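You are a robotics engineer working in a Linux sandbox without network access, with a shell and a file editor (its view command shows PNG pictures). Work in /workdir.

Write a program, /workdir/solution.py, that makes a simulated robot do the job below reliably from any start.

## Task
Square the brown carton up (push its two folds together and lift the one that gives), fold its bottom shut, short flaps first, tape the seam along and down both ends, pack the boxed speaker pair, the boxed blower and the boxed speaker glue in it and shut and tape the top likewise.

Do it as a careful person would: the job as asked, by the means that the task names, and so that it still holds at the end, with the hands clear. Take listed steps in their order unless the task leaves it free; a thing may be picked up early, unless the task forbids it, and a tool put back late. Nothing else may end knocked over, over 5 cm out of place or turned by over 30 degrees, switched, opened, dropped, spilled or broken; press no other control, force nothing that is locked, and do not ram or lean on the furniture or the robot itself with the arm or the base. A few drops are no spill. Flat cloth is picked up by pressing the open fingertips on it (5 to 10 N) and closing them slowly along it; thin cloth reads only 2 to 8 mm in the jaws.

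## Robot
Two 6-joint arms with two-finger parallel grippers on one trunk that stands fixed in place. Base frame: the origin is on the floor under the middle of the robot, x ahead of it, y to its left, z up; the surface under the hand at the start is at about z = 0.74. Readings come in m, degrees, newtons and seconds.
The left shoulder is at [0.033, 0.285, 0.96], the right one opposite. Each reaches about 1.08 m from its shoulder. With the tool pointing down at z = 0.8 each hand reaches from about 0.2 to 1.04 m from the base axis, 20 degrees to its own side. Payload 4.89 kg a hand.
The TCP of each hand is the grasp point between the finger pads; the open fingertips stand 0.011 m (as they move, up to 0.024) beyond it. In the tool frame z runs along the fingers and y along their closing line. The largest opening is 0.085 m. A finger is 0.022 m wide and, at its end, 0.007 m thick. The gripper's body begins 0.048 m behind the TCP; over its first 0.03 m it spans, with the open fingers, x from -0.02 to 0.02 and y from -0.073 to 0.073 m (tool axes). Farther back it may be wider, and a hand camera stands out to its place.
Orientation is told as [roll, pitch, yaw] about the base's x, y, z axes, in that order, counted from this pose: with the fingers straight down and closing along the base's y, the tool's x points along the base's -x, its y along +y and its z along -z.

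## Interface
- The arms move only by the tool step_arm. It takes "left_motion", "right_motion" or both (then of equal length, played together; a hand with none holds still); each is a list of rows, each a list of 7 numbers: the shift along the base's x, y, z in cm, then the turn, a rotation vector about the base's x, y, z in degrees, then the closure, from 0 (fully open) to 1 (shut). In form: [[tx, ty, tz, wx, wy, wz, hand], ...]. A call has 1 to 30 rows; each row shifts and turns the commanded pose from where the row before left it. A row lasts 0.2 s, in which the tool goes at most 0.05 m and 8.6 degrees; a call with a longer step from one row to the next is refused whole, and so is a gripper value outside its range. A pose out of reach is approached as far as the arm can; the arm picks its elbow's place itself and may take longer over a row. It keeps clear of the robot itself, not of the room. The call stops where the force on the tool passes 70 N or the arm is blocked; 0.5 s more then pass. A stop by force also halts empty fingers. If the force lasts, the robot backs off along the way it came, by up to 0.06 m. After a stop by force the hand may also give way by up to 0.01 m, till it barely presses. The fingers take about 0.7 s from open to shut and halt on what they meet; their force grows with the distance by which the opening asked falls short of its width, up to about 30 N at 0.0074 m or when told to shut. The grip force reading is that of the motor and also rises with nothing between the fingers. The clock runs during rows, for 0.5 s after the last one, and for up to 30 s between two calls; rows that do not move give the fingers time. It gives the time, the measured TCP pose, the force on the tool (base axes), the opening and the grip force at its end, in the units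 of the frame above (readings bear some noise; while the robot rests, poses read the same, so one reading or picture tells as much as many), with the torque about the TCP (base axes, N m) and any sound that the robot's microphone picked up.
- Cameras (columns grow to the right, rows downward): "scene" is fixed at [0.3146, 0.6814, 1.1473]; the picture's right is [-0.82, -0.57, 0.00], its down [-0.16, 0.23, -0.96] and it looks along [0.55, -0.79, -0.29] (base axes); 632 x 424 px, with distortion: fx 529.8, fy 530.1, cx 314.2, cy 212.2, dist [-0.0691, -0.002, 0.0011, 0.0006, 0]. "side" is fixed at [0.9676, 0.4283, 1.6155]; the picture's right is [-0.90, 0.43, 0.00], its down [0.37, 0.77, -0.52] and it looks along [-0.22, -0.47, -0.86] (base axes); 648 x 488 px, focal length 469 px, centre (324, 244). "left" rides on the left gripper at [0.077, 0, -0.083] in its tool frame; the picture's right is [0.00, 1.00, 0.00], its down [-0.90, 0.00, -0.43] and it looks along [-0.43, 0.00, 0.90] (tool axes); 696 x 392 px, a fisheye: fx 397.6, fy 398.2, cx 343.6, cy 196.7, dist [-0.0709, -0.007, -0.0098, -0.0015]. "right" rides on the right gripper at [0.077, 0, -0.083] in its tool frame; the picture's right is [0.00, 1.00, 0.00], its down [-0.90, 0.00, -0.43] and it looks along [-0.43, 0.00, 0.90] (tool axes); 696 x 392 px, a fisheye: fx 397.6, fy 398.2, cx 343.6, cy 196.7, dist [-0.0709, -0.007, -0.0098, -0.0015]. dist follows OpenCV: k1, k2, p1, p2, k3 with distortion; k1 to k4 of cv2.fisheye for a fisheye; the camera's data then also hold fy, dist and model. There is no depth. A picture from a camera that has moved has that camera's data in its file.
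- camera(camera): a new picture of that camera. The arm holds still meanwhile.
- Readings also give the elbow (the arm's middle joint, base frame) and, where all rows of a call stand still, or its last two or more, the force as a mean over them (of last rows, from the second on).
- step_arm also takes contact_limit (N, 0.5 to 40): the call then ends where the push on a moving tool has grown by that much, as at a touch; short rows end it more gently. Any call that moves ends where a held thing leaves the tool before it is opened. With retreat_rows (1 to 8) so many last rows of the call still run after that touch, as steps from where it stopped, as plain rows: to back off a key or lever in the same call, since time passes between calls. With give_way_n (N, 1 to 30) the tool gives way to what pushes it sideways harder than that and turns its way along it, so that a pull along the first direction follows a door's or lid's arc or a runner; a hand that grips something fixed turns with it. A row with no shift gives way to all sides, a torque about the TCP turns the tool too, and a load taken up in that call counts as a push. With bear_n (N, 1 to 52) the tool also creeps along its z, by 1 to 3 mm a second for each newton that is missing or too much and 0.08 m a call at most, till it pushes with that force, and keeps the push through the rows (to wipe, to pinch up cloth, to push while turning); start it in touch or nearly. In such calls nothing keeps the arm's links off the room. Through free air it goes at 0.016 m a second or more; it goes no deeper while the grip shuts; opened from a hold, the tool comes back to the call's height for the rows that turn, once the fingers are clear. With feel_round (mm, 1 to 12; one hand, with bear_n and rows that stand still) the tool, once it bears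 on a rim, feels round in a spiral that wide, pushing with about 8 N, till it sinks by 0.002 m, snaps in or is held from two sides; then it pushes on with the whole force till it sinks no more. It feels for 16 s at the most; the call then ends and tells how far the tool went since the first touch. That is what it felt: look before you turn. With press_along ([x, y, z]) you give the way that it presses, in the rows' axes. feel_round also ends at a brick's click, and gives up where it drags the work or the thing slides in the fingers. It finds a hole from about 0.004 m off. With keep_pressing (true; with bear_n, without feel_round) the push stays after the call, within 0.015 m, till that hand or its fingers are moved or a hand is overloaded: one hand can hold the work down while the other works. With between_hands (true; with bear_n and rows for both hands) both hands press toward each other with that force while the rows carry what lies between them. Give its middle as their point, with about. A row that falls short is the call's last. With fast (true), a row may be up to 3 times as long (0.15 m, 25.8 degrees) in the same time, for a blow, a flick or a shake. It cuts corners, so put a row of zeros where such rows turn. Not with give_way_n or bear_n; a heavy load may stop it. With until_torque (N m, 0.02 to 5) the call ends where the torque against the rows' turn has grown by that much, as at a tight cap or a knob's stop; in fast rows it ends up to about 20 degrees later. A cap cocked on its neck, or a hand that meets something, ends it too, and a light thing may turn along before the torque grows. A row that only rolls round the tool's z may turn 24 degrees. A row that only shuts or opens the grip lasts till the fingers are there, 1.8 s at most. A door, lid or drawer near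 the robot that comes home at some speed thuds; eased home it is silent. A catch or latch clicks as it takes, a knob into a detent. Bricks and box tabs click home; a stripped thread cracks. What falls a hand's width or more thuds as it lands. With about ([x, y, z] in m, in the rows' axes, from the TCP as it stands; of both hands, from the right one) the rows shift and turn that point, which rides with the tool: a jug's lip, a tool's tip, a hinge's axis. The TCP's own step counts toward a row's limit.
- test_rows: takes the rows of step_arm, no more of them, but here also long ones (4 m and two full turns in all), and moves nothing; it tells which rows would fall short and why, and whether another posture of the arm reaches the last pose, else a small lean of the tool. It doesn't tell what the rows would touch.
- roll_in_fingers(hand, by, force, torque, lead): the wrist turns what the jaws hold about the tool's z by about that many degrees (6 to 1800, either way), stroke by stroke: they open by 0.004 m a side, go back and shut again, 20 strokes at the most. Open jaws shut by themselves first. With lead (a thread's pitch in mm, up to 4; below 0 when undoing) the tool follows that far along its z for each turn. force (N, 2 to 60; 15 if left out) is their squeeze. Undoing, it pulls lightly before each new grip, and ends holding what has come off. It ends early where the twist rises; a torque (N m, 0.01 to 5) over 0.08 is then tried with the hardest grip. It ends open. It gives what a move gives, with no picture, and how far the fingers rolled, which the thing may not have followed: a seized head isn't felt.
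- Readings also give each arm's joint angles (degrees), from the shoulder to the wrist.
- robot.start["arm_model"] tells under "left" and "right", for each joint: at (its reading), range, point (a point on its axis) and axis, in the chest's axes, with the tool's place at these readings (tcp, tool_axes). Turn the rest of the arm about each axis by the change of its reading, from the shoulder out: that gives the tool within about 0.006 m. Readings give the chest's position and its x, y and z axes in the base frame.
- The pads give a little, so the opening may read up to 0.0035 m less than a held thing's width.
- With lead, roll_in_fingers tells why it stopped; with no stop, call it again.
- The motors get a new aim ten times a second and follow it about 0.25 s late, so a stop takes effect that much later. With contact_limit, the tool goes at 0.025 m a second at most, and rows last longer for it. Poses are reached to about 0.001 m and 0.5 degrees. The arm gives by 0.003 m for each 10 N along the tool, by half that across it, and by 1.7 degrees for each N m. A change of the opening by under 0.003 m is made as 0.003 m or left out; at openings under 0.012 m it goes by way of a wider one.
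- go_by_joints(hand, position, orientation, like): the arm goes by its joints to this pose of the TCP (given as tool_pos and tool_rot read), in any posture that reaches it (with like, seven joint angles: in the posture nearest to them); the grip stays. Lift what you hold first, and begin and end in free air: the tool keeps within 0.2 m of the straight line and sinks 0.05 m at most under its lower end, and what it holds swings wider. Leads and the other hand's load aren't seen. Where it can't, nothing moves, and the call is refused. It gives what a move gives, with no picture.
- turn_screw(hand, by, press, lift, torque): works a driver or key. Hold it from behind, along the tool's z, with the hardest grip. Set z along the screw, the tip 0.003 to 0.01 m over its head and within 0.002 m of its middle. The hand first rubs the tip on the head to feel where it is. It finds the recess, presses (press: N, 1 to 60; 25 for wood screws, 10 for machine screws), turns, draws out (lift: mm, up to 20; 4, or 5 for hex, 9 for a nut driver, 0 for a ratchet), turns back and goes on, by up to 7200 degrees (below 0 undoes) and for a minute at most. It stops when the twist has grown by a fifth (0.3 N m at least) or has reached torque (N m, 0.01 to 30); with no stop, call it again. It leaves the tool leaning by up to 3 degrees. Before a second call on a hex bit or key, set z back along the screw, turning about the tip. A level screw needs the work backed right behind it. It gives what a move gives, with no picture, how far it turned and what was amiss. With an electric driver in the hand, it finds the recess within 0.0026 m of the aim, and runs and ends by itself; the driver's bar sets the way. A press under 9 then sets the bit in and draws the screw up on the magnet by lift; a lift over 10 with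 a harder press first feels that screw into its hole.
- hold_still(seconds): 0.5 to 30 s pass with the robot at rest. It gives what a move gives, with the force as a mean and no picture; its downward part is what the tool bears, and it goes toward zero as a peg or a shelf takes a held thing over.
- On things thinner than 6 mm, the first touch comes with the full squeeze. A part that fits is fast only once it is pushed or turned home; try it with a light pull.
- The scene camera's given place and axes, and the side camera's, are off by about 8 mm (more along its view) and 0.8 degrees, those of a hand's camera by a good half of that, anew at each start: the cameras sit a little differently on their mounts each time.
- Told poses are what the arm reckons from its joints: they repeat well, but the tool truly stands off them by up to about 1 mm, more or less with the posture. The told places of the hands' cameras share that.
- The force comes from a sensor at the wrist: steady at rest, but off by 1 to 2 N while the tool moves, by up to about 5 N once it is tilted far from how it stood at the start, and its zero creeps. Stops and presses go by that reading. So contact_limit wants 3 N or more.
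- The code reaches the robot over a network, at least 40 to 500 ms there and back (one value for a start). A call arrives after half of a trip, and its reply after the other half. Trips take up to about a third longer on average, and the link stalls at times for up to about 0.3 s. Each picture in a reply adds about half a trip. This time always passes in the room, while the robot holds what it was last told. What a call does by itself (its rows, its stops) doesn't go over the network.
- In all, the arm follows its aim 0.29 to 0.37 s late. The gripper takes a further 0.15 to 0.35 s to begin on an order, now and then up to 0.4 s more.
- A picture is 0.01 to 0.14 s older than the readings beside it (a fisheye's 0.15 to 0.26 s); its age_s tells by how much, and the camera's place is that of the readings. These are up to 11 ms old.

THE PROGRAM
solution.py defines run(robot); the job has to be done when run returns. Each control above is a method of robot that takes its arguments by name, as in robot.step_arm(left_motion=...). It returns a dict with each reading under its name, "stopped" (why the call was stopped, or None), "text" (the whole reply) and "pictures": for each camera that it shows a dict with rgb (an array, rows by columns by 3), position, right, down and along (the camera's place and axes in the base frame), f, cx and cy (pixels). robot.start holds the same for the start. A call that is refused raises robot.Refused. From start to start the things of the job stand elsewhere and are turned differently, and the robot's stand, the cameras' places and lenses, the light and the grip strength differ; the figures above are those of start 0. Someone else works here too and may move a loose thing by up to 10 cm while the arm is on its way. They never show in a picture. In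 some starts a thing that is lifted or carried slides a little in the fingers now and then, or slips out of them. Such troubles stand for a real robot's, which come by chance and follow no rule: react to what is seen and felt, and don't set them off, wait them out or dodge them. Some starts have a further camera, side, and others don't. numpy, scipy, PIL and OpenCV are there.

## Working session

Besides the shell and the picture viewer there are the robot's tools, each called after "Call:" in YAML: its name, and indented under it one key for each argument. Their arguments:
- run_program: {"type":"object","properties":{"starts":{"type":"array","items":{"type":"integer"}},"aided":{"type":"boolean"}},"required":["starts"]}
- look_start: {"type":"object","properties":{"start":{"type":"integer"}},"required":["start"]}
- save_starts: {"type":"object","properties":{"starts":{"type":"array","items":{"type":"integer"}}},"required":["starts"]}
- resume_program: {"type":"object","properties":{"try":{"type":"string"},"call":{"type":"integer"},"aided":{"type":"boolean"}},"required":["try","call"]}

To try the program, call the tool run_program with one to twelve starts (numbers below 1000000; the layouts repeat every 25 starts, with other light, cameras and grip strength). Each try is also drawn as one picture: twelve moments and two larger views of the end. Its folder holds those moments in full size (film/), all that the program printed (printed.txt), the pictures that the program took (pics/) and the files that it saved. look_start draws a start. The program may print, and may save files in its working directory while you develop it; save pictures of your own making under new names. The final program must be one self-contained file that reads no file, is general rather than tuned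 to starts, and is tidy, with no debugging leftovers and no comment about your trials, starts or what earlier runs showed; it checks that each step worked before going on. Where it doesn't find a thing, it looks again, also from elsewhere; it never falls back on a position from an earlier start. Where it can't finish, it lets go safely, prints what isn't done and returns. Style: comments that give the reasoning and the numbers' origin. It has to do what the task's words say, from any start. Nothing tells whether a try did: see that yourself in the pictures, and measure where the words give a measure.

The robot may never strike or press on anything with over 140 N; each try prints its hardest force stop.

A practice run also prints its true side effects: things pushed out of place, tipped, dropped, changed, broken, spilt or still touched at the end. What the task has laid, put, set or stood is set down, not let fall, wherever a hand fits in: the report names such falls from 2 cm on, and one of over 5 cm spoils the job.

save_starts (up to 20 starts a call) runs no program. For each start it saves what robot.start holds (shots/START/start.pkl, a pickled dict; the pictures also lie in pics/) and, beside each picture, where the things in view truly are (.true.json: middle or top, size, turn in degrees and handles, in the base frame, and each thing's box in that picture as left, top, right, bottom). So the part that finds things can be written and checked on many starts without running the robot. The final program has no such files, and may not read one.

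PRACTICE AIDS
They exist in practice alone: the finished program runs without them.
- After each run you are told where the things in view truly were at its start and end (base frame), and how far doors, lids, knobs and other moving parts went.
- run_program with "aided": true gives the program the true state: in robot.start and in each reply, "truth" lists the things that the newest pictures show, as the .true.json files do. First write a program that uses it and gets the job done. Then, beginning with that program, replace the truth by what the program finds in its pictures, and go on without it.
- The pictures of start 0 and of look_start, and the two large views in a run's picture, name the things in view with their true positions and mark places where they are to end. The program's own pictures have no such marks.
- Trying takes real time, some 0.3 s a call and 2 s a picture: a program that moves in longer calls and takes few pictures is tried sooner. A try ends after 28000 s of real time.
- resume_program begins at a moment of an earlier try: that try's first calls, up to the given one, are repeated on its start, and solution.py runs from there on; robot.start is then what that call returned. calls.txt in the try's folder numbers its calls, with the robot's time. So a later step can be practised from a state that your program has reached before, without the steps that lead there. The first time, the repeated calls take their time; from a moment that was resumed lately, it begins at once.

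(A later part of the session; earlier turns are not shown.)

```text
truly, at the end (base frame, m): brown carton middle [0.704, -0.136, 0.792], turned 157.0 degrees; boxed speaker pair middle [0.751, -0.071, 0.762], turned -23.0 degrees; brown carton inside top [0.734, -0.066, 0.748], turned 157.0 degrees; boxed blower middle [0.735, -0.066, 0.792], turned -23.0 degrees; boxed speaker glue middle [0.801, -0.093, 0.795], turned -113.0 degrees; brown carton right top flap middle [0.664, -0.034, 0.838], turned to 92.1 degrees (shut 90.0, open 0.0); brown carton back top flap middle [0.744, -0.028, 0.843], turned to 90.3 degrees (shut 90.0, open 0.0); brown carton right wall middle [0.629, -0.02, 0.792], turned to 87.4 degrees (shut 90.0, open 0.0); brown carton front top flap middle [0.719, -0.101, 0.843], turned to 90.1 degrees (shut 90.0, open 0.0); brown carton back wall middle [0.759, 0.007, 0.792], turned to 92.6 degrees (shut 90.0, open 0.0); brown carton left top flap middle [0.798, -0.095, 0.839], turned to 90.0 degrees (shut 90.0, open 0.0); brown carton back bottom flap middle [0.744, -0.028, 0.742], turned to 90.0 degrees (shut 90.0, open 0.0); brown carton front bottom flap middle [0.719, -0.101, 0.742], turned to 90.0 degrees (shut 90.0, open 0.0); brown carton left wall middle [0.834, -0.109, 0.792], turned to 87.4 degrees (shut 90.0, open 0.0); brown carton left bottom flap middle [0.798, -0.095, 0.745], turned to 89.7 degrees (shut 90.0, open 0.0)
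truly, parts that move: brown carton back bottom flap turns from 90 (shut) to 0 (open) degrees: 0 at the start, -1 to 90.5 on the way, 90 at the end; brown carton right bottom flap turns from 90 (shut) to 0 (open) degrees: -0 at the start, -0 to 98.4 on the way, 89.7 at the end; brown carton front bottom flap turns from 90 (shut) to 0 (open) degrees: 0 at the start, -1.5 to 90.3 on the way, 90 at the end; brown carton left bottom flap turns from 90 (shut) to 0 (open) degrees: 0 at the start, -0.1 to 167.4 on the way, 89.7 at the end; brown carton back wall turns from 90 (shut) to 0 (open) degrees: 178 at the start, 45 to 178 on the way, 92.6 at the end; brown carton left wall turns from 90 (shut) to 0 (open) degrees: 2 at the start, 2 to 135 on the way, 87.4 at the end; brown carton back top flap turns from 90 (shut) to 0 (open) degrees: 0 at the start, 0 to 90.4 on the way, 90.3 at the end; brown carton left top flap turns from 90 (shut) to 0 (open) degrees: 0 at the start, 0 to 96 on the way, 90 at the end
Trouble: the thing to slide is not under the finger
Trouble: no tape was heard to come off the roll
No tape yet on the seam and the near end and the far end

start 116: the program ran to its end; ended at 865 s after 360 calls; force stops 1, the hardest at 70 N; side effects: spares gun on the floor; picture: runs/084_start116/film.png
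truly, at the start (base frame, m): brown carton middle [0.837, -0.169, 0.742], turned -71.0 degrees; boxed speaker pair middle [0.901, 0.224, 0.755], turned -165.0 degrees; brown carton inside top [0.795, -0.183, 0.818], turned -71.0 degrees; boxed blower middle [0.92, 0.055, 0.755], turned 114.0 degrees; boxed speaker glue middle [0.721, 0.075, 0.758], turned -150.0 degrees; brown carton back bottom flap middle [0.802, -0.34, 0.751], turned to 0.0 degrees (shut 90.0, open 0.0); brown carton front bottom flap middle [0.753, -0.198, 0.742], turned to 0.0 degrees (shut 90.0, open 0.0); brown carton left bottom flap middle [0.745, -0.163, 0.748], turned to 0.0 degrees (shut 90.0, open 0.0); brown carton back wall middle [0.886, -0.311, 0.751], turned to 178.0 degrees (shut 90.0, open 0.0); red tape gun middle [0.848, -0.556, 0.769], turned 10.0 degrees; brown carton left wall middle [0.826, -0.136, 0.748], turned to 2.0 degrees (shut 90.0, open 0.0)
truly, at the end (base frame, m): brown carton middle [0.694, -0.125, 0.866], turned -18.0 degrees; boxed speaker pair middle [0.901, 0.224, 0.755], turned -165.0 degrees; brown carton inside top [0.718, -0.052, 0.911], turned -18.0 degrees; boxed blower middle [0.762, 0.196, 0.755], turned 114.0 degrees; boxed speaker glue middle [0.703, 0.29, 0.758], turned -150.0 degrees; brown carton back bottom flap middle [0.738, -0.01, 0.94], turned to 52.8 degrees (shut 90.0, open 0.0); brown carton back wall middle [0.747, 0.019, 0.866], turned to 92.5 degrees (shut 90.0, open 0.0); brown carton left bottom flap middle [0.65, -0.032, 0.912], turned to 92.3 degrees (shut 90.0, open 0.0); brown carton right bottom flap middle [0.792, -0.074, 0.914], turned to 88.8 degrees (shut 90.0, open 0.0); brown carton front bottom flap middle [0.704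, -0.096, 0.94], turned to 53.1 degrees (shut 90.0, open 0.0); brown carton left wall middle [0.615, -0.018, 0.866], turned to 87.5 degrees (shut 90.0, open 0.0); brown carton back top flap middle [0.747, 0.019, 0.778], turned to 1.4 degrees (shut 90.0, open 0.0); brown carton right wall middle [0.828, -0.087, 0.866], turned to 87.5 degrees (shut 90.0, open 0.0); brown carton left top flap middle [0.615, -0.018, 0.782], turned to 0.0 degrees (shut 90.0, open 0.0); brown carton right top flap middle [0.828, -0.087, 0.782], turned to -0.6 degrees (shut 90.0, open 0.0)
truly, parts that move: brown carton back bottom flap turns from 90 (shut) to 0 (open) degrees: 0 at the start, -0.4 to 90.5 on the way, 52.8 at the end; brown carton front bottom flap turns from 90 (shut) to 0 (open) degrees: 0 at the start, 0 to 90.3 on the way, 53.1 at the end; brown carton left bottom flap turns from 90 (shut) to 0 (open) degrees: 0 at the start, 0 to 167.4 on the way, 92.3 at the end; brown carton back wall turns from 90 (shut) to 0 (open) degrees: 178 at the start, 45 to 178 on the way, 92.5 at the end; brown carton left wall turns from 90 (shut) to 0 (open) degrees: 2 at the start, 2 to 135 on the way, 87.5 at the end; brown carton left top flap turns from 90 (shut) to 0 (open) degrees: 0 at the start, 0 to 0 on the way, 0 at the end; brown carton front top flap turns from 90 (shut) to 0 (open) degrees: 0 at the start, 0 to 2.2 on the way, 1.3 at the end; brown carton back top flap turns from 90 (shut) to 0 (open) degrees: 0 at the start, 0 to 2.8 on the way, 1.4 at the end
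Trouble: what the right hand held has slipped out
Trouble: stopped in row 5 (right hand): the force on the tool passed its limit at 70 N (the readings are from after the stop); the commanded pose is now the measured one
Trouble: what the right hand held has slipped out
Stopped, as the tape gun is not to be seen. Not done: tape the bottom; turn the carton over; pack the boxes; fold the top's short flaps; fold the top's long flaps; tape the top

start 117: the program ran to its end; ended at 1131 s after 553 calls; force stops 0; side effects: none; picture: runs/084_start117/film.png
truly, at the start (base frame, m): brown carton middle [0.788, -0.102, 0.742], turned -81.0 degrees; boxed speaker pair middle [1.016, 0.201, 0.755], turned -64.0 degrees; brown carton inside top [0.744, -0.109, 0.818], turned -81.0 degrees; boxed blower middle [0.703, 0.15, 0.755], turned -145.0 degrees; boxed speaker glue middle [0.861, 0.106, 0.758], turned 131.0 degrees; brown carton back bottom flap middle [0.723, -0.264, 0.751], turned to 0.0 degrees (shut 90.0, open 0.0); brown carton right bottom flap middle [0.732, -0.298, 0.744], turned to -0.0 degrees (shut 90.0, open 0.0); brown carton front bottom flap middle [0.7, -0.116, 0.742], turned to 0.0 degrees (shut 90.0, open 0.0); brown carton left bottom flap middle [0.699, -0.08, 0.748], turned to 0.0 degrees (shut 90.0, open 0.0); brown carton back wall middle [0.811, -0.25, 0.751], turned to 178.0 degrees (shut 90.0, open 0.0); brown carton left wall middle [0.783, -0.067, 0.748], turned to 2.0 degrees (shut 90.0, open 0.0); brown carton back top flap middle [0.898, -0.237, 0.751], turned to 0.0 degrees (shut 90.0, open 0.0)
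truly, at the end (base frame, m): brown carton middle [0.667, -0.137, 0.792], turned 157.0 degrees; boxed speaker pair middle [0.713, -0.071, 0.762], turned -23.0 degrees; brown carton inside top [0.698, -0.066, 0.748], turned 157.0 degrees; boxed blower middle [0.698, -0.064, 0.792], turned 157.0 degrees; boxed speaker glue middle [0.764, -0.093, 0.795], turned 157.0 degrees; brown carton right top flap middle [0.628, -0.034, 0.839], turned to 90.0 degrees (shut 90.0, open 0.0); brown carton right wall middle [0.592, -0.021, 0.792], turned to 87.6 degrees (shut 90.0, open 0.0); brown carton back top flap middle [0.707, -0.028, 0.843], turned to 90.3 degrees (shut 90.0, open 0.0); brown carton front top flap middle [0.683, -0.101, 0.843], turned to 90.0 degrees (shut 90.0, open 0.0); brown carton back wall middle [0.722, 0.007, 0.792], turned to 92.4 degrees (shut 90.0, open 0.0); brown carton left top flap middle [0.762, -0.095, 0.839], turned to 90.0 degrees (shut 90.0, open 0.0); brown carton back bottom flap middle [0.707, -0.028, 0.742], turned to 90.0 degrees (shut 90.0, open 0.0); brown carton front bottom flap middle [0.683, -0.101, 0.742], turned to 90.0 degrees (shut 90.0, open 0.0); brown carton left wall middle [0.798, -0.109, 0.792], turned to 87.6 degrees (shut 90.0, open 0.0); brown carton left bottom flap middle [0.762, -0.095, 0.745], turned to 89.7 degrees (shut 90.0, open 0.0); red tape gun middle [0.849, -0.529, 0.769], turned 33.0 degrees
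truly, parts that move: brown carton back bottom flap turns from 90 (shut) to 0 (open) degrees: 0 at the start, -0.2 to 90.4 on the way, 90 at the end; brown carton right bottom flap turns from 90 (shut) to 0 (open) degrees: -0 at the start, -0.2 to 100.5 on the way, 89.7 at the end; brown carton front bottom flap turns from 90 (shut) to 0 (open) degrees: 0 at the start, -0.2 to 90.3 on the way, 90 at the end; brown carton left bottom flap turns from 90 (shut) to 0 (open) degrees: 0 at the start, -0.1 to 162 on the way, 89.7 at the end; brown carton back wall turns from 90 (shut) to 0 (open) degrees: 178 at the start, 45 to 178 on the way, 92.4 at the end; brown carton left wall turns from 90 (shut) to 0 (open) degrees: 2 at the start, 2 to 135 on the way, 87.6 at the end; brown carton back top flap turns from 90 (shut) to 0 (open) degrees: 0 at the start, 0 to 90.3 on the way, 90.3 at the end; brown carton left top flap turns from 90 (shut) to 0 (open) degrees: 0 at the start, 0 to 96.8 on the way, 90 at the end

start 118: the program ran to its end; ended at 984 s after 550 calls; force stops 0; side effects: none; picture: runs/084_start118/film.png
truly, at the start (base frame, m): brown carton middle [0.792, -0.155, 0.742], turned -85.0 degrees; boxed speaker pair middle [1.028, 0.123, 0.755], turned 28.0 degrees; brown carton inside top [0.747, -0.159, 0.818], turned -85.0 degrees; boxed blower middle [0.728, 0.027, 0.755], turned -149.0 degrees; boxed speaker glue middle [0.733, 0.129, 0.758], turned 33.0 degrees; brown carton back bottom flap middle [0.715, -0.312, 0.751], turned to 0.0 degrees (shut 90.0, open 0.0); brown carton right bottom flap middle [0.722, -0.346, 0.744], turned to -0.0 degrees (shut 90.0, open 0.0); brown carton front bottom flap middle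 [0.703, -0.162, 0.742], turned to 0.0 degrees (shut 90.0, open 0.0); brown carton left bottom flap middle [0.704, -0.127, 0.748], turned to 0.0 degrees (shut 90.0, open 0.0); brown carton back wall middle [0.804, -0.305, 0.751], turned to 178.0 degrees (shut 90.0, open 0.0); brown carton right wall middle [0.806, -0.34, 0.744], turned to 2.0 degrees (shut 90.0, open 0.0); brown carton left wall middle [0.789, -0.12, 0.748], turned to 2.0 degrees (shut 90.0, open 0.0); brown carton back top flap middle [0.892, -0.298, 0.751], turned to 0.0 degrees (shut 90.0, open 0.0); brown carton right top flap middle [0.891, -0.333, 0.744], turned to -0.0 degrees (shut 90.0, open 0.0); brown carton front top flap middle [0.88, -0.148, 0.742], turned to 0.0 degrees (shut 90.0, open 0.0); brown carton left top flap middle [0.874, -0.114, 0.748], turned to 0.0 degrees (shut 90.0, open 0.0)
truly, at the end (base frame, m): brown carton middle [0.668, -0.136, 0.792], turned 156.0 degrees; boxed speaker pair middle [0.714, -0.071, 0.762], turned -24.0 degrees; brown carton inside top [0.699, -0.066, 0.748], turned 156.0 degrees; boxed blower middle [0.699, -0.065, 0.792], turned 157.0 degrees; boxed speaker glue middle [0.765, -0.094, 0.795], turned 66.0 degrees; brown carton right top flap middle [0.629, -0.034, 0.839], turned to 90.0 degrees (shut 90.0, open 0.0); brown carton right wall middle [0.594, -0.019, 0.792], turned to 87.5 degrees (shut 90.0, open 0.0); brown carton back top flap middle [0.709, -0.028, 0.843], turned to 90.3 degrees (shut 90.0, open 0.0); brown carton front top flap middle [0.684, -0.101, 0.843], turned to 90.1 degrees (shut 90.0, open 0.0); brown carton back wall middle [0.724, 0.007, 0.792], turned to 92.5 degrees (shut 90.0, open 0.0); brown carton left top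 flap middle [0.763, -0.096, 0.839], turned to 90.0 degrees (shut 90.0, open 0.0); brown carton back bottom flap middle [0.709, -0.028, 0.742], turned to 90.0 degrees (shut 90.0, open 0.0); brown carton front bottom flap middle [0.684, -0.101, 0.742], turned to 90.0 degrees (shut 90.0, open 0.0); brown carton left wall middle [0.799, -0.11, 0.792], turned to 87.5 degrees (shut 90.0, open 0.0); brown carton left bottom flap middle [0.763, -0.096, 0.745], turned to 89.7 degrees (shut 90.0, open 0.0)
truly, parts that move: brown carton back bottom flap turns from 90 (shut) to 0 (open) degrees: 0 at the start, -0.7 to 90.3 on the way, 90 at the end; brown carton right bottom flap turns from 90 (shut) to 0 (open) degrees: -0 at the start, -0.2 to 97.7 on the way, 89.7 at the end; brown carton front bottom flap turns from 90 (shut) to 0 (open) degrees: 0 at the start, -1.1 to 90.3 on the way, 90 at the end; brown carton left bottom flap turns from 90 (shut) to 0 (open) degrees: 0 at the start, -0.3 to 160.7 on the way, 89.7 at the end; brown carton back wall turns from 90 (shut) to 0 (open) degrees: 178 at the start, 45 to 178 on the way, 92.5 at the end; brown carton right wall turns from 90 (shut) to 0 (open) degrees: 2 at the start, 2 to 135 on the way, 87.5 at the end; brown carton left wall turns from 90 (shut) to 0 (open) degrees: 2 at the start, 2 to 135 on the way, 87.5 at the end; brown carton back top flap turns from 90 (shut) to 0 (open) degrees: 0 at the start, 0 to 90.3 on the way, 90.3 at the end

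start 119: the program ran to its end; ended at 1315 s after 697 calls; force stops 0; side effects: none; picture: runs/084_start119/film.png
truly, at the start (base frame, m): brown carton middle [0.76, -0.247, 0.742], turned -89.0 degrees; boxed speaker pair middle [0.999, 0.068, 0.755], turned 91.0 degrees; brown carton inside top [0.716, -0.248, 0.818], turned -89.0 degrees; boxed blower middle [0.749, 0.135, 0.755], turned 158.0 degrees; boxed speaker glue middle [0.791, -0.047, 0.758], turned -150.0 degrees; brown carton back bottom flap middle [0.673, -0.398, 0.751], turned to 0.0 degrees (shut 90.0, open 0.0); brown carton front bottom flap middle [0.671, -0.249, 0.742], turned to 0.0 degrees (shut 90.0, open 0.0); brown carton right bottom flap middle [0.678, -0.434, 0.744], turned to -0.0 degrees (shut 90.0, open 0.0); brown carton left bottom flap middle [0.675, -0.213, 0.748], turned to 0.0 degrees (shut 90.0, open 0.0); brown carton back wall middle [0.762, -0.397, 0.751], turned to 178.0 degrees (shut 90.0, open 0.0); brown carton right wall middle [0.763, -0.433, 0.744], turned to 2.0 degrees (shut 90.0, open 0.0); brown carton left wall middle [0.76, -0.212, 0.748], turned to 2.0 degrees (shut 90.0, open 0.0); brown carton back top flap middle [0.851, -0.396, 0.751], turned to 0.0 degrees (shut 90.0, open 0.0); brown carton front top flap middle [0.849, -0.246, 0.742], turned to 0.0 degrees (shut 90.0, open 0.0); brown carton left top flap middle [0.845, -0.211, 0.748], turned to 0.0 degrees (shut 90.0, open 0.0)
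truly, at the end (base frame, m): brown carton middle [0.705, -0.139, 0.792], turned 157.0 degrees; boxed speaker pair middle [0.747, -0.074, 0.762], turned 157.0 degrees; brown carton inside top [0.735, -0.068, 0.748], turned 157.0 degrees; boxed blower middle [0.733, -0.07, 0.792], turned 157.0 degrees; boxed speaker glue middle [0.797, -0.095, 0.795], turned -113.0 degrees; brown carton right top flap middle [0.664, -0.037, 0.839], turned to 90.0 degrees (shut 90.0, open 0.0); brown carton right wall middle [0.629, -0.024, 0.792], turned to 87.5 degrees (shut 90.0, open 0.0); brown carton back top flap middle [0.744, -0.03, 0.843], turned to 90.3 degrees (shut 90.0, open 0.0); brown carton front top flap middle [0.72, -0.104, 0.843], turned to 90.1 degrees (shut 90.0, open 0.0); brown carton back wall middle [0.758, 0.005, 0.792], turned to 92.5 degrees (shut 90.0, open 0.0); brown carton right bottom flap middle [0.664, -0.037, 0.745], turned to 89.7 degrees (shut 90.0, open 0.0); brown carton left top flap middle [0.799, -0.096, 0.839], turned to 90.0 degrees (shut 90.0, open 0.0); brown carton back bottom flap middle [0.744, -0.03, 0.742], turned to 90.0 degrees (shut 90.0, open 0.0); brown carton front bottom flap middle [0.72, -0.104, 0.742], turned to 90.0 degrees (shut 90.0, open 0.0); brown carton left wall middle [0.835, -0.11, 0.792], turned to 87.5 degrees (shut 90.0, open 0.0); brown carton left bottom flap middle [0.799, -0.096, 0.745], turned to 89.7 degrees (shut 90.0, open 0.0)
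truly, parts that move: brown carton back bottom flap turns from 90 (shut) to 0 (open) degrees: 0 at the start, -1 to 90.3 on the way, 90 at the end; brown carton front bottom flap turns from 90 (shut) to 0 (open) degrees: 0 at the start, -1.5 to 90.3 on the way, 90 at the end; brown carton right bottom flap turns from 90 (shut) to 0 (open) degrees: -0 at the start, -0 to 99.5 on the way, 89.7 at the end; brown carton left bottom flap turns from 90 (shut) to 0 (open) degrees: 0 at the start, 0 to 160.4 on the way, 89.7 at the end; brown carton back wall turns from 90 (shut) to 0 (open) degrees: 178 at the start, 45 to 178 on the way, 92.5 at the end; brown carton right wall turns from 90 (shut) to 0 (open) degrees: 2 at the start, 2 to 135 on the way, 87.5 at the end; brown carton left wall turns from 90 (shut) to 0 (open) degrees: 2 at the start, 2 to 135 on the way, 87.5 at the end; brown carton back top flap turns from 90 (shut) to 0 (open) degrees: 0 at the start, 0 to 90.3 on the way, 90.3 at the end
Trouble: what the right hand held has slipped out
No tape yet on the seam and the near end and the far end
Trouble: the tape has parted too soon
No tape yet on the seam and the near end

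start 120: the program ran to its end; ended at 1249 s after 568 calls; force stops 0; side effects: none; picture: runs/084_start120/film.png
truly, at the start (base frame, m): brown carton middle [0.83, -0.226, 0.742], turned -122.0 degrees; boxed speaker pair middle [0.946, -0.047, 0.755], turned -6.0 degrees; brown carton inside top [0.792, -0.202, 0.818], turned -122.0 degrees; boxed blower middle [0.797, -0.01, 0.755], turned -8.0 degrees; boxed speaker glue middle [0.667, -0.066, 0.758], turned -116.0 degrees; brown carton right bottom flap middle [0.66, -0.338, 0.744], turned to -0.0 degrees (shut 90.0, open 0.0); brown carton back wall middle [0.751, -0.353, 0.751], turned to 178.0 degrees (shut 90.0, open 0.0); brown carton back bottom flap middle [0.675, -0.306, 0.751], turned to 0.0 degrees (shut 90.0, open 0.0); brown carton back top flap middle [0.826, -0.4, 0.751], turned to 0.0 degrees (shut 90.0, open 0.0); red tape gun middle [0.824, -0.668, 0.769], turned 21.0 degrees; brown carton front bottom flap middle [0.754, -0.179, 0.742], turned to 0.0 degrees (shut 90.0, open 0.0); brown carton front top flap middle [0.905, -0.273, 0.742], turned to 0.0 degrees (shut 90.0, open 0.0); brown carton left wall middle [0.848, -0.196, 0.748], turned to 2.0 degrees (shut 90.0, open 0.0); brown carton left bottom flap middle [0.776, -0.151, 0.748], turned to 0.0 degrees (shut 90.0, open 0.0); brown carton left top flap middle [0.921, -0.241, 0.748], turned to 0.0 degrees (shut 90.0, open 0.0)
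truly, at the end (base frame, m): brown carton middle [0.671, -0.14, 0.792], turned 157.0 degrees; boxed speaker pair middle [0.715, -0.076, 0.762], turned -23.0 degrees; brown carton inside top [0.701, -0.07, 0.748], turned 157.0 degrees; boxed blower middle [0.701, -0.07, 0.792], turned -24.0 degrees; boxed speaker glue middle [0.766, -0.098, 0.795], turned -113.0 degrees; brown carton right top flap middle [0.631, -0.038, 0.839], turned to 90.0 degrees (shut 90.0, open 0.0); brown carton right wall middle [0.596, -0.024, 0.792], turned to 87.4 degrees (shut 90.0, open 0.0); brown carton back top flap middle [0.711, -0.032, 0.843], turned to 90.3 degrees (shut 90.0, open 0.0); brown carton front top flap middle [0.686, -0.105, 0.843], turned to 90.1 degrees (shut 90.0, open 0.0); brown carton back wall middle [0.726, 0.003, 0.792], turned to 92.6 degrees (shut 90.0, open 0.0); brown carton left top flap middle [0.765, -0.099, 0.839], turned to 90.0 degrees (shut 90.0, open 0.0); brown carton back bottom flap middle [0.711, -0.032, 0.742], turned to 90.0 degrees (shut 90.0, open 0.0); brown carton front bottom flap middle [0.686, -0.105, 0.742], turned to 90.0 degrees (shut 90.0, open 0.0); brown carton left wall middle [0.801, -0.113, 0.792], turned to 87.4 degrees (shut 90.0, open 0.0); brown carton left bottom flap middle [0.765, -0.099, 0.745], turned to 89.7 degrees (shut 90.0, open 0.0)
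truly, parts that move: brown carton right bottom flap turns from 90 (shut) to 0 (open) degrees: -0 at the start, -0.2 to 98 on the way, 89.7 at the end; brown carton back wall turns from 90 (shut) to 0 (open) degrees: 178 at the start, 45 to 178 on the way, 92.6 at the end; brown carton back bottom flap turns from 90 (shut) to 0 (open) degrees: 0 at the start, -0.9 to 90.5 on the way, 90 at the end; brown carton back top flap turns from 90 (shut) to 0 (open) degrees: 0 at the start, 0 to 90.3 on the way, 90.3 at the end; brown carton front bottom flap turns from 90 (shut) to 0 (open) degrees: 0 at the start, -1.4 to 90.3 on the way, 90 at the end; brown carton front top flap turns from 90 (shut) to 0 (open) degrees: 0 at the start, 0 to 90.3 on the way, 90.1 at the end; brown carton left wall turns from 90 (shut) to 0 (open) degrees: 2 at the start, 2 to 135 on the way, 87.4 at the end; brown carton left bottom flap turns from 90 (shut) to 0 (open) degrees: 0 at the start, 0 to 163.7 on the way, 89.7 at the end

start 121: the program ran to its end; ended at 505 s after 232 calls; force stops 0; side effects: none; picture: runs/084_start121/film.png
truly, at the start (base frame, m): brown carton middle [0.829, -0.166, 0.742], turned -55.0 degrees; boxed speaker pair middle [0.808, 0.145, 0.755], turned -150.0 degrees; brown carton inside top [0.793, -0.192, 0.818], turned -55.0 degrees; boxed blower middle [0.708, 0.002, 0.755], turned 77.0 degrees; boxed speaker glue middle [0.524, 0.042, 0.758], turned 149.0 degrees; brown carton left bottom flap middle [0.74, -0.187, 0.748], turned to 0.0 degrees (shut 90.0, open 0.0); brown carton front bottom flap middle [0.757, -0.218, 0.742], turned to 0.0 degrees (shut 90.0, open 0.0)
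truly, at the end (base frame, m): brown carton middle [0.661, -0.127, 0.866], turned -19.0 degrees; boxed speaker pair middle [0.831, 0.222, 0.755], turned -151.0 degrees; brown carton inside top [0.687, -0.055, 0.911], turned -19.0 degrees; boxed blower middle [0.683, 0.199, 0.755], turned 81.0 degrees; boxed speaker glue middle [0.521, 0.191, 0.758], turned 149.0 degrees; brown carton back bottom flap middle [0.708, -0.013, 0.94], turned to 52.8 degrees (shut 90.0, open 0.0); brown carton left bottom flap middle [0.62, -0.033, 0.913], turned to 90.4 degrees (shut 90.0, open 0.0); brown carton back wall middle [0.718, 0.015, 0.866], turned to 92.4 degrees (shut 90.0, open 0.0); brown carton front bottom flap middle [0.671, -0.099, 0.94], turned to 52.3 degrees (shut 90.0, open 0.0); brown carton left wall middle [0.584, -0.019, 0.866], turned to 87.6 degrees (shut 90.0, open 0.0); brown carton right bottom flap middle [0.76, -0.079, 0.914], turned to 88.7 degrees (shut 90.0, open 0.0); brown carton right wall middle [0.795, -0.093, 0.866], turned to 87.6 degrees (shut 90.0, open 0.0); brown carton back top flap middle [0.718, 0.015, 0.778], turned to 0.4 degrees (shut 90.0, open 0.0); brown carton left top flap middle [0.584, -0.019, 0.782], turned to 0.0 degrees (shut 90.0, open 0.0); brown carton right top flap middle [0.795, -0.094, 0.782], turned to -0.0 degrees (shut 90.0, open 0.0)
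truly, parts that move: brown carton left bottom flap turns from 90 (shut) to 0 (open) degrees: 0 at the start, 0 to 161.9 on the way, 90.4 at the end; brown carton front bottom flap turns from 90 (shut) to 0 (open) degrees: 0 at the start, -1.1 to 90.3 on the way, 52.3 at the end; brown carton back bottom flap turns from 90 (shut) to 0 (open) degrees: 0 at the start, -0.6 to 90.4 on the way, 52.8 at the end; brown carton back wall turns from 90 (shut) to 0 (open) degrees: 178 at the start, 45 to 178 on the way, 92.4 at the end; brown carton left wall turns from 90 (shut) to 0 (open) degrees: 2 at the start, 2 to 135 on the way, 87.6 at the end; brown carton left top flap turns from 90 (shut) to 0 (open) degrees: 0 at the start, 0 to 0 on the way, 0 at the end; brown carton front top flap turns from 90 (shut) to 0 (open) degrees: 0 at the start, 0 to 1.9 on the way, 1.5 at the end; brown carton back top flap turns from 90 (shut) to 0 (open) degrees: 0 at the start, -0.1 to 1.2 on the way, 0.4 at the end
Trouble: the thing to slide is not under the finger
Stopped, as the tape gun lies out of reach. Not done: tape the bottom; turn the carton over; pack the boxes; fold the top's short flaps; fold the top's long flaps; tape the top
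```

```bash
cd /workdir; cmp solution.py dev/final_v1.py && echo same; wc -l src/*.py; cat src/a_base.py src/b_arms.py
```

```text
same
    72 src/a_base.py
   282 src/b_arms.py
    16 src/build.py
   265 src/c_things.py
   268 src/d_see.py
   187 src/e_eyes.py
   201 src/f_fold.py
   259 src/g_tools.py
    91 src/h_plan.py
   272 src/i_job.py
   129 src/z_dev.py
  2042 total
"""Squares up a flat carton, tapes its bottom, packs three boxes into it and tapes its top."""
import contextlib
import itertools
import math
import re
from collections import namedtuple

import cv2
import numpy as np
from scipy.spatial.transform import Rotation

# ---------------------------------------------------------------------------------------------
# Geometry. Lengths are in metres, angles in degrees, forces in newtons.
# ---------------------------------------------------------------------------------------------

X, Y, Z = np.eye(3)
TABLE = 0.74  # height of the table top, from the robot's description


class Trouble(Exception):
    """A step did not go as planned. Whoever catches it looks again before going on."""


class Lost(Exception):
    """The job cannot go on."""


def vec(*values):
    return np.array(values, float)


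def norm(v):
    return np.linalg.norm(v, axis=-1)


def unit(v):
    return v / norm(v)[..., None]


def sin(angle):
    return math.sin(math.radians(angle))


def cos(angle):
    return math.cos(math.radians(angle))


def bearing(v):
    return math.degrees(math.atan2(v[1], v[0]))


def nearest_angle(angle, like, period):
    """The one of angle + k * period that lies nearest to like."""
    return (angle - like + period / 2) % period - period / 2 + like


def rotation(rotation_vector):
    return Rotation.from_rotvec(rotation_vector, degrees=True).as_matrix()


def rot(axis, angle):
    return rotation(axis * angle)


def turn_between(R0, R1):
    return Rotation.from_matrix(R1 @ R0.T).as_rotvec(degrees=True)


def blend(a, b, share):
    return a + (b - a) * share


# ---------------------------------------------------------------------------------------------
# The arms
# ---------------------------------------------------------------------------------------------

HANDS = ('left', 'right')
SIDE = {'left': 1, 'right': -1}
DOWN = np.diag([-1.0, 1.0, -1.0])  # tool axes at roll = pitch = yaw = 0
MIRROR = np.diag([1.0, -1.0, 1.0])
WIDE = 0.085                       # the largest opening
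SHOULDER = vec(0.06, -0.42, 0.96)  # where the right arm's first two axes cross (arm_model)
STRETCH = 0.805                    # upper arm and forearm add up to 0.817; keep a little in hand
MOST_SPIN = 170                    # the last joint goes to 175
MOST_ASIDE = 0.66                  # for the wrist; the forearm stands out 0.2 further, and a wall may be near

# A pose of a hand: TCP, tool axes, opening, and the least number of rows to get there.
# What is left as None stays as it was.
Pose = namedtuple('Pose', 'p R width rows', defaults=(None, None, None, 1))


def tips(point, R, width, edge=0.0):
    """The pose that has the fingertips at point; edge picks a spot along their 22 mm width.

    The tips stand 11 mm beyond the TCP when open and swing out to 24.5 mm as they shut.
    """
    length = 0.0245 - 0.0135 * (width / WIDE) ** 2.2
    return Pose(point - R @ vec(edge, 0, length), R, width)


def aloft(x, y, z, heading=0, lean=0):
    return Pose(vec(x, y, z), rot(Z, heading) @ rot(Y, -lean) @ DOWN, WIDE)


PARKED = {'left': aloft(0.6, 0.3, 1.1), 'right': aloft(0.6, -0.5, 1.1)}


def raised(pose, height):
    return pose._replace(p=pose.p + height * Z)


def posture(hand, pose):
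    """The arm's heading and three wrist angles at a pose, and the span from shoulder to wrist.

    From arm_model: the wrist's centre lies 0.242 behind the TCP and 0.134 beside the plane of the
    arm, and the forearm ends 0.1 short of it. The left arm is the mirror image of the right.
    """
    p, R = (MIRROR @ pose.p, MIRROR @ pose.R @ MIRROR) if hand == 'left' else pose[:2]
    wrist = p - 0.242 * R[:, 2] - SHOULDER
    heading = bearing(wrist) - math.degrees(math.asin(min(1, 0.134 / norm(wrist[:2]))))
    ahead, beside = rot(Z, heading)[:, :2].T
    link = unit(np.cross(R[:, 2], beside))
    pitch = bearing((link @ ahead, -link[2]))
    swing = math.degrees(math.acos(R[:, 2] @ beside))
    spin = bearing((-link @ R[:, 0], np.cross(R[:, 0], link) @ R[:, 2]))
    forearm = wrist - 0.1 * link
    return vec(heading, pitch, swing, spin), math.hypot(forearm @ ahead, forearm[2])


def axes_of(hand, angles):
    """The tool axes that belong to the angles of posture()."""
    R = rot(Z, angles[0]) @ rot(Y, angles[1]) @ rot(X, 90 - angles[2]) @ DOWN @ rot(Z, angles[3])
    return MIRROR @ R @ MIRROR if hand == 'left' else R


def span(hand, pose):
    return posture(hand, pose)[1]


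def overreach(hand, pose):
    """By how much a pose lies out of reach; a degree beyond the wrist's range counts as a millimetre."""
    (_, _, swing, spin), length = posture(hand, pose)
    return max(0, length - STRETCH + 0.005, abs(pose.p[1] - 0.242 * pose.R[1, 2]) - MOST_ASIDE,
               (abs(spin) - MOST_SPIN) / 1000, (abs(swing - 90) - 75) / 1000)


def outward(hand, point):
    """The level direction from a hand's shoulder to a point."""
    shoulder = MIRROR @ SHOULDER if hand == 'left' else SHOULDER
    return unit((point - shoulder) * vec(1, 1, 0))


def within_reach(hand, pose):
    """The pose, drawn toward the shoulder as far as is needed to reach it."""
    for _ in range(3):
        excess = span(hand, pose) - STRETCH
        if excess > 0:
            pose = pose._replace(p=pose.p - excess * outward(hand, pose.p))
    return pose


def between(hand, a, b, count):
    """count poses from just after a up to b. Wide turns follow the joints, to stay in their range."""
    shares = np.arange(1, count + 1) / count
    turn = turn_between(a.R, b.R)
    first, last = posture(hand, a)[0], posture(hand, b)[0]
    if norm(turn) > 40 or abs(last[3] - first[3]) > 180:
        axes = [axes_of(hand, blend(first, last, k)) for k in shares]
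    else:
        axes = [rotation(turn * k) @ a.R for k in shares]
    return [Pose(blend(a.p, b.p, k), R, b.width) for k, R in zip(shares, axes)]


def rows_needed(hand, a, b, step, turn):
    axes = [a.R] + [pose.R for pose in between(hand, a, b, 10)]
    angle = 10.3 * max(norm(turn_between(u, v)) for u, v in zip(axes, axes[1:]))
    return max(b.rows, math.ceil(norm(b.p - a.p) / step - 1e-6), math.ceil(angle / turn - 1e-6))


class Arms:
    """Moves the hands through absolute poses and keeps what they feel and hear."""

    def __init__(self, robot):
        self.robot = robot
        self.reading = robot.start
        self.aim = {hand: self.measured(hand)._replace(width=WIDE) for hand in HANDS}
        self.holding = {}  # for each hand that carries something, the pose in which to put it back
        self.heard = ''

    def measured(self, hand):
        R = Rotation.from_euler('xyz', self.reading[hand + '_tool_rot'], degrees=True).as_matrix()
        return Pose(vec(*self.reading[hand + '_tool_pos']), R @ DOWN, self.opening(hand))

    def opening(self, hand):
        return self.reading[hand + '_width']

    def force(self, hand):
        return vec(*self.reading[hand + '_wrist_force'])

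    def adopt(self, hand):
        """Take the measured pose as the aim, as the robot does after a stop."""
        self.aim[hand] = self.measured(hand)._replace(width=self.aim[hand].width)

    def rest(self):
        """Stand still for a moment, so that poses and forces read steady."""
        self.reading = self.robot.hold_still(seconds=0.5)
        for hand in HANDS:
            # A pose adopted under load is off by what the arm gave; a free hand shows by how much.
            is_free = hand not in self.holding and norm(self.force(hand)) < 5
            if is_free and norm(self.measured(hand).p - self.aim[hand].p) > 0.0015:
                self.adopt(hand)

    def move(self, left=None, right=None, step=0.04, turn=8.0, exact=True, **options):
        """Move through poses, by at most step and turn a row. Tells whether a touch ended it.

        Paths of equal length are played in time with each other. Unless exact, it will do to get
        as far as the joints allow.
        """
        paths = {hand: [path] if isinstance(path, Pose) else path
                 for hand, path in zip(HANDS, (left, right)) if path}
        rows = self.split(paths, step, turn)
        while any(rows.values()):
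            idle = {hand: [self.aim[hand]] for hand in HANDS if hand not in rows}
            stopped, done = self.play({hand: poses[:30] for hand, poses in rows.items()}, options), 30
            lost = re.search(r'row (\d+)(?: \((\w+) hand\))?: the held thing left', stopped or '')
            for hand in list(self.holding):
                if self.opening(hand) < 0.01 or lost and lost[2] == hand:
                    del self.holding[hand]
                    raise Trouble(f'what the {hand} hand held has slipped out')
            if lost:
                # The robot takes a flap that springs off the fingers for a lost load. Go on, and
                # renew the other hand's push, which the stop has ended.
                if idle:
                    self.play(idle, {})
                rest = {hand: poses[min(int(lost[1]), len(poses)) - 1:] for hand, poses in rows.items()}
                rows, done = self.split(rest, step, turn), 0
            elif stopped and 'contact_limit' in options and 'changed by' in stopped:
                return True
            elif stopped and not exact and not self.reading['stopped']:
                return False
            elif stopped:
                raise Trouble(stopped)
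            rows = {hand: poses[done:] for hand, poses in rows.items()}
        return False

    def both(self, *pairs, **options):
        """Move both hands through pairs of poses, each given by hand."""
        return self.move(*([pair[hand] for pair in pairs] for hand in HANDS), **options)

    def one(self, hand, *poses, **options):
        return self.move(**{hand: list(poses)}, **options)

    def shift(self, hand, offset, **options):
        return self.one(hand, Pose(self.aim[hand].p + offset), **options)

    def alone(self, hand, *poses):
        """Move a hand while the other gets out of its way."""
        self.move(**{**PARKED, hand: list(poses)})

    def set_opening(self, hand, width):
        self.one(hand, Pose(width=width, rows=5))

    def withdraw(self):
        """Let go of what is pressed or pinched and back out; lift what is carried clear of the flaps."""
        for hand in HANDS:
            self.adopt(hand)
        empty = [hand for hand in HANDS if hand not in self.holding]
        # Giving way by 1.5 mm a newton frees the hand; the sensor's own offset makes little of that.
        self.move(**{hand: Pose(self.aim[hand].p + np.clip(0.0015 * self.force(hand), -0.02, 0.02),
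                                width=min(WIDE, self.opening(hand) + 0.012), rows=6) for hand in empty}, exact=False)
        paths = {}
        for hand, (p, R, *_) in self.aim.items():
            out = p - 0.04 * R[:, 2] if hand in empty else p + FLAP * Z
            paths[hand] = [Pose(out), Pose(vec(*out[:2], max(out[2], TABLE + 0.3)))]
        self.move(**paths, step=0.02, exact=False)

    def split(self, paths, step, turn):
        """One pose a row for each hand. A row out of reach would end the call, so none is."""
        legs = {}
        for hand, path in paths.items():
            stops = [self.aim[hand]]
            for pose in path:
                if hand in self.holding:
                    pose = pose._replace(width=None)
                filled = [old if new is None else new for old, new in zip(stops[-1], pose)]
                stops.append(within_reach(hand, Pose(*filled)))
                # Quick moves go through free air and may be cut short; slow ones may not.
                if step < 0.015 and norm(stops[-1].p - filled[0]) > 0.004:
                    raise Trouble(f'{filled[0].round(2)} is too far for the {hand} hand')
            legs[hand] = list(zip(stops, stops[1:]))
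        counts = {hand: [max(1, rows_needed(hand, a, b, step, turn)) for a, b in legs[hand]] for hand in legs}
        if len({len(c) for c in counts.values()}) == 1:
            counts = dict.fromkeys(legs, np.max(list(counts.values()), axis=0))
        rows = {hand: [within_reach(hand, pose) for (a, b), count in zip(legs[hand], counts[hand])
                       for pose in between(hand, a, b, count)] for hand in legs}
        longest = max(map(len, rows.values()), default=0)
        return {hand: poses + poses[-1:] * (longest - len(poses)) for hand, poses in rows.items()}

    def play(self, rows, options):
        """One call of step_arm. Gives the reason why it stopped, if it did."""
        motions = {}
        for hand, poses in rows.items():
            motions[hand + '_motion'] = [
                [float(v) for v in (*100 * (b.p - a.p), *turn_between(a.R, b.R), 1 - b.width / WIDE)]
                for a, b in zip([self.aim[hand]] + poses, poses)]
        self.reading = self.robot.step_arm(**motions, **options)
        self.heard += ' '.join(re.findall(r'heard: .*', self.reading['text']))
        stopped = self.reading['stopped']
        self.aim.update({hand: poses[-1] for hand, poses in rows.items()})
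        for hand in HANDS:
            aim, there = self.aim[hand], self.measured(hand)
            if self.reading['stopped'] or 'bear_n' in options and hand in rows:
                self.adopt(hand)
            elif norm(there.p - aim.p) > 0.02 or norm(turn_between(there.R, aim.R)) > 10:
                self.adopt(hand)
                stopped = f'the {hand} hand fell short of its aim'
        return stopped

    def press(self, hand, way, force, zero, stiffness=3300, widest=np.inf):
        """Move a hand along way, by 2 cm at most, until it pushes with that force. Gives how far.

        zero is its reading in free air. The stiffness (N/m) is the arm's own unless what it pushes
        on gives more. It pushes no harder once its fingers are prised wider than widest.
        """
        gone, before = 0.0, np.inf
        for _ in range(12):
            missing = force + (self.force(hand) - zero) @ way
            if abs(missing) < max(1.2, 0.15 * force) or missing > 0 and self.opening(hand) > widest:
                return gone
            # While the force hardly grows, something soft is giving way: take longer steps.
            eager = 2 if 0.8 * before < missing else 1
            step, before = np.clip(eager * missing / stiffness, -0.005, 0.005), abs(missing)
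            if gone + step > 0.02:
                break
            gone += step
            self.shift(hand, step * way, step=0.003)
        if missing > force / 2:
            raise Trouble(f'the {hand} hand found nothing to press on')
        return gone

    def squeeze(self, poses_at, gap, across, force, zero):
        """Narrow poses_at(gap) until the hands press toward each other with force. Gives the gap."""
        least = gap - 0.016
        while True:
            felt = (self.force('left') - self.force('right') - zero) @ across / 2
            if felt > 0.85 * force:
                return gap
            # Each arm gives 0.15 mm a newton across the tool.
            gap -= np.clip((force - felt) * 0.00016, 0.0005, 0.004)
            if gap < least:
                raise Trouble('nothing lies between the hands')
            self.both(poses_at(gap), step=0.002)
```

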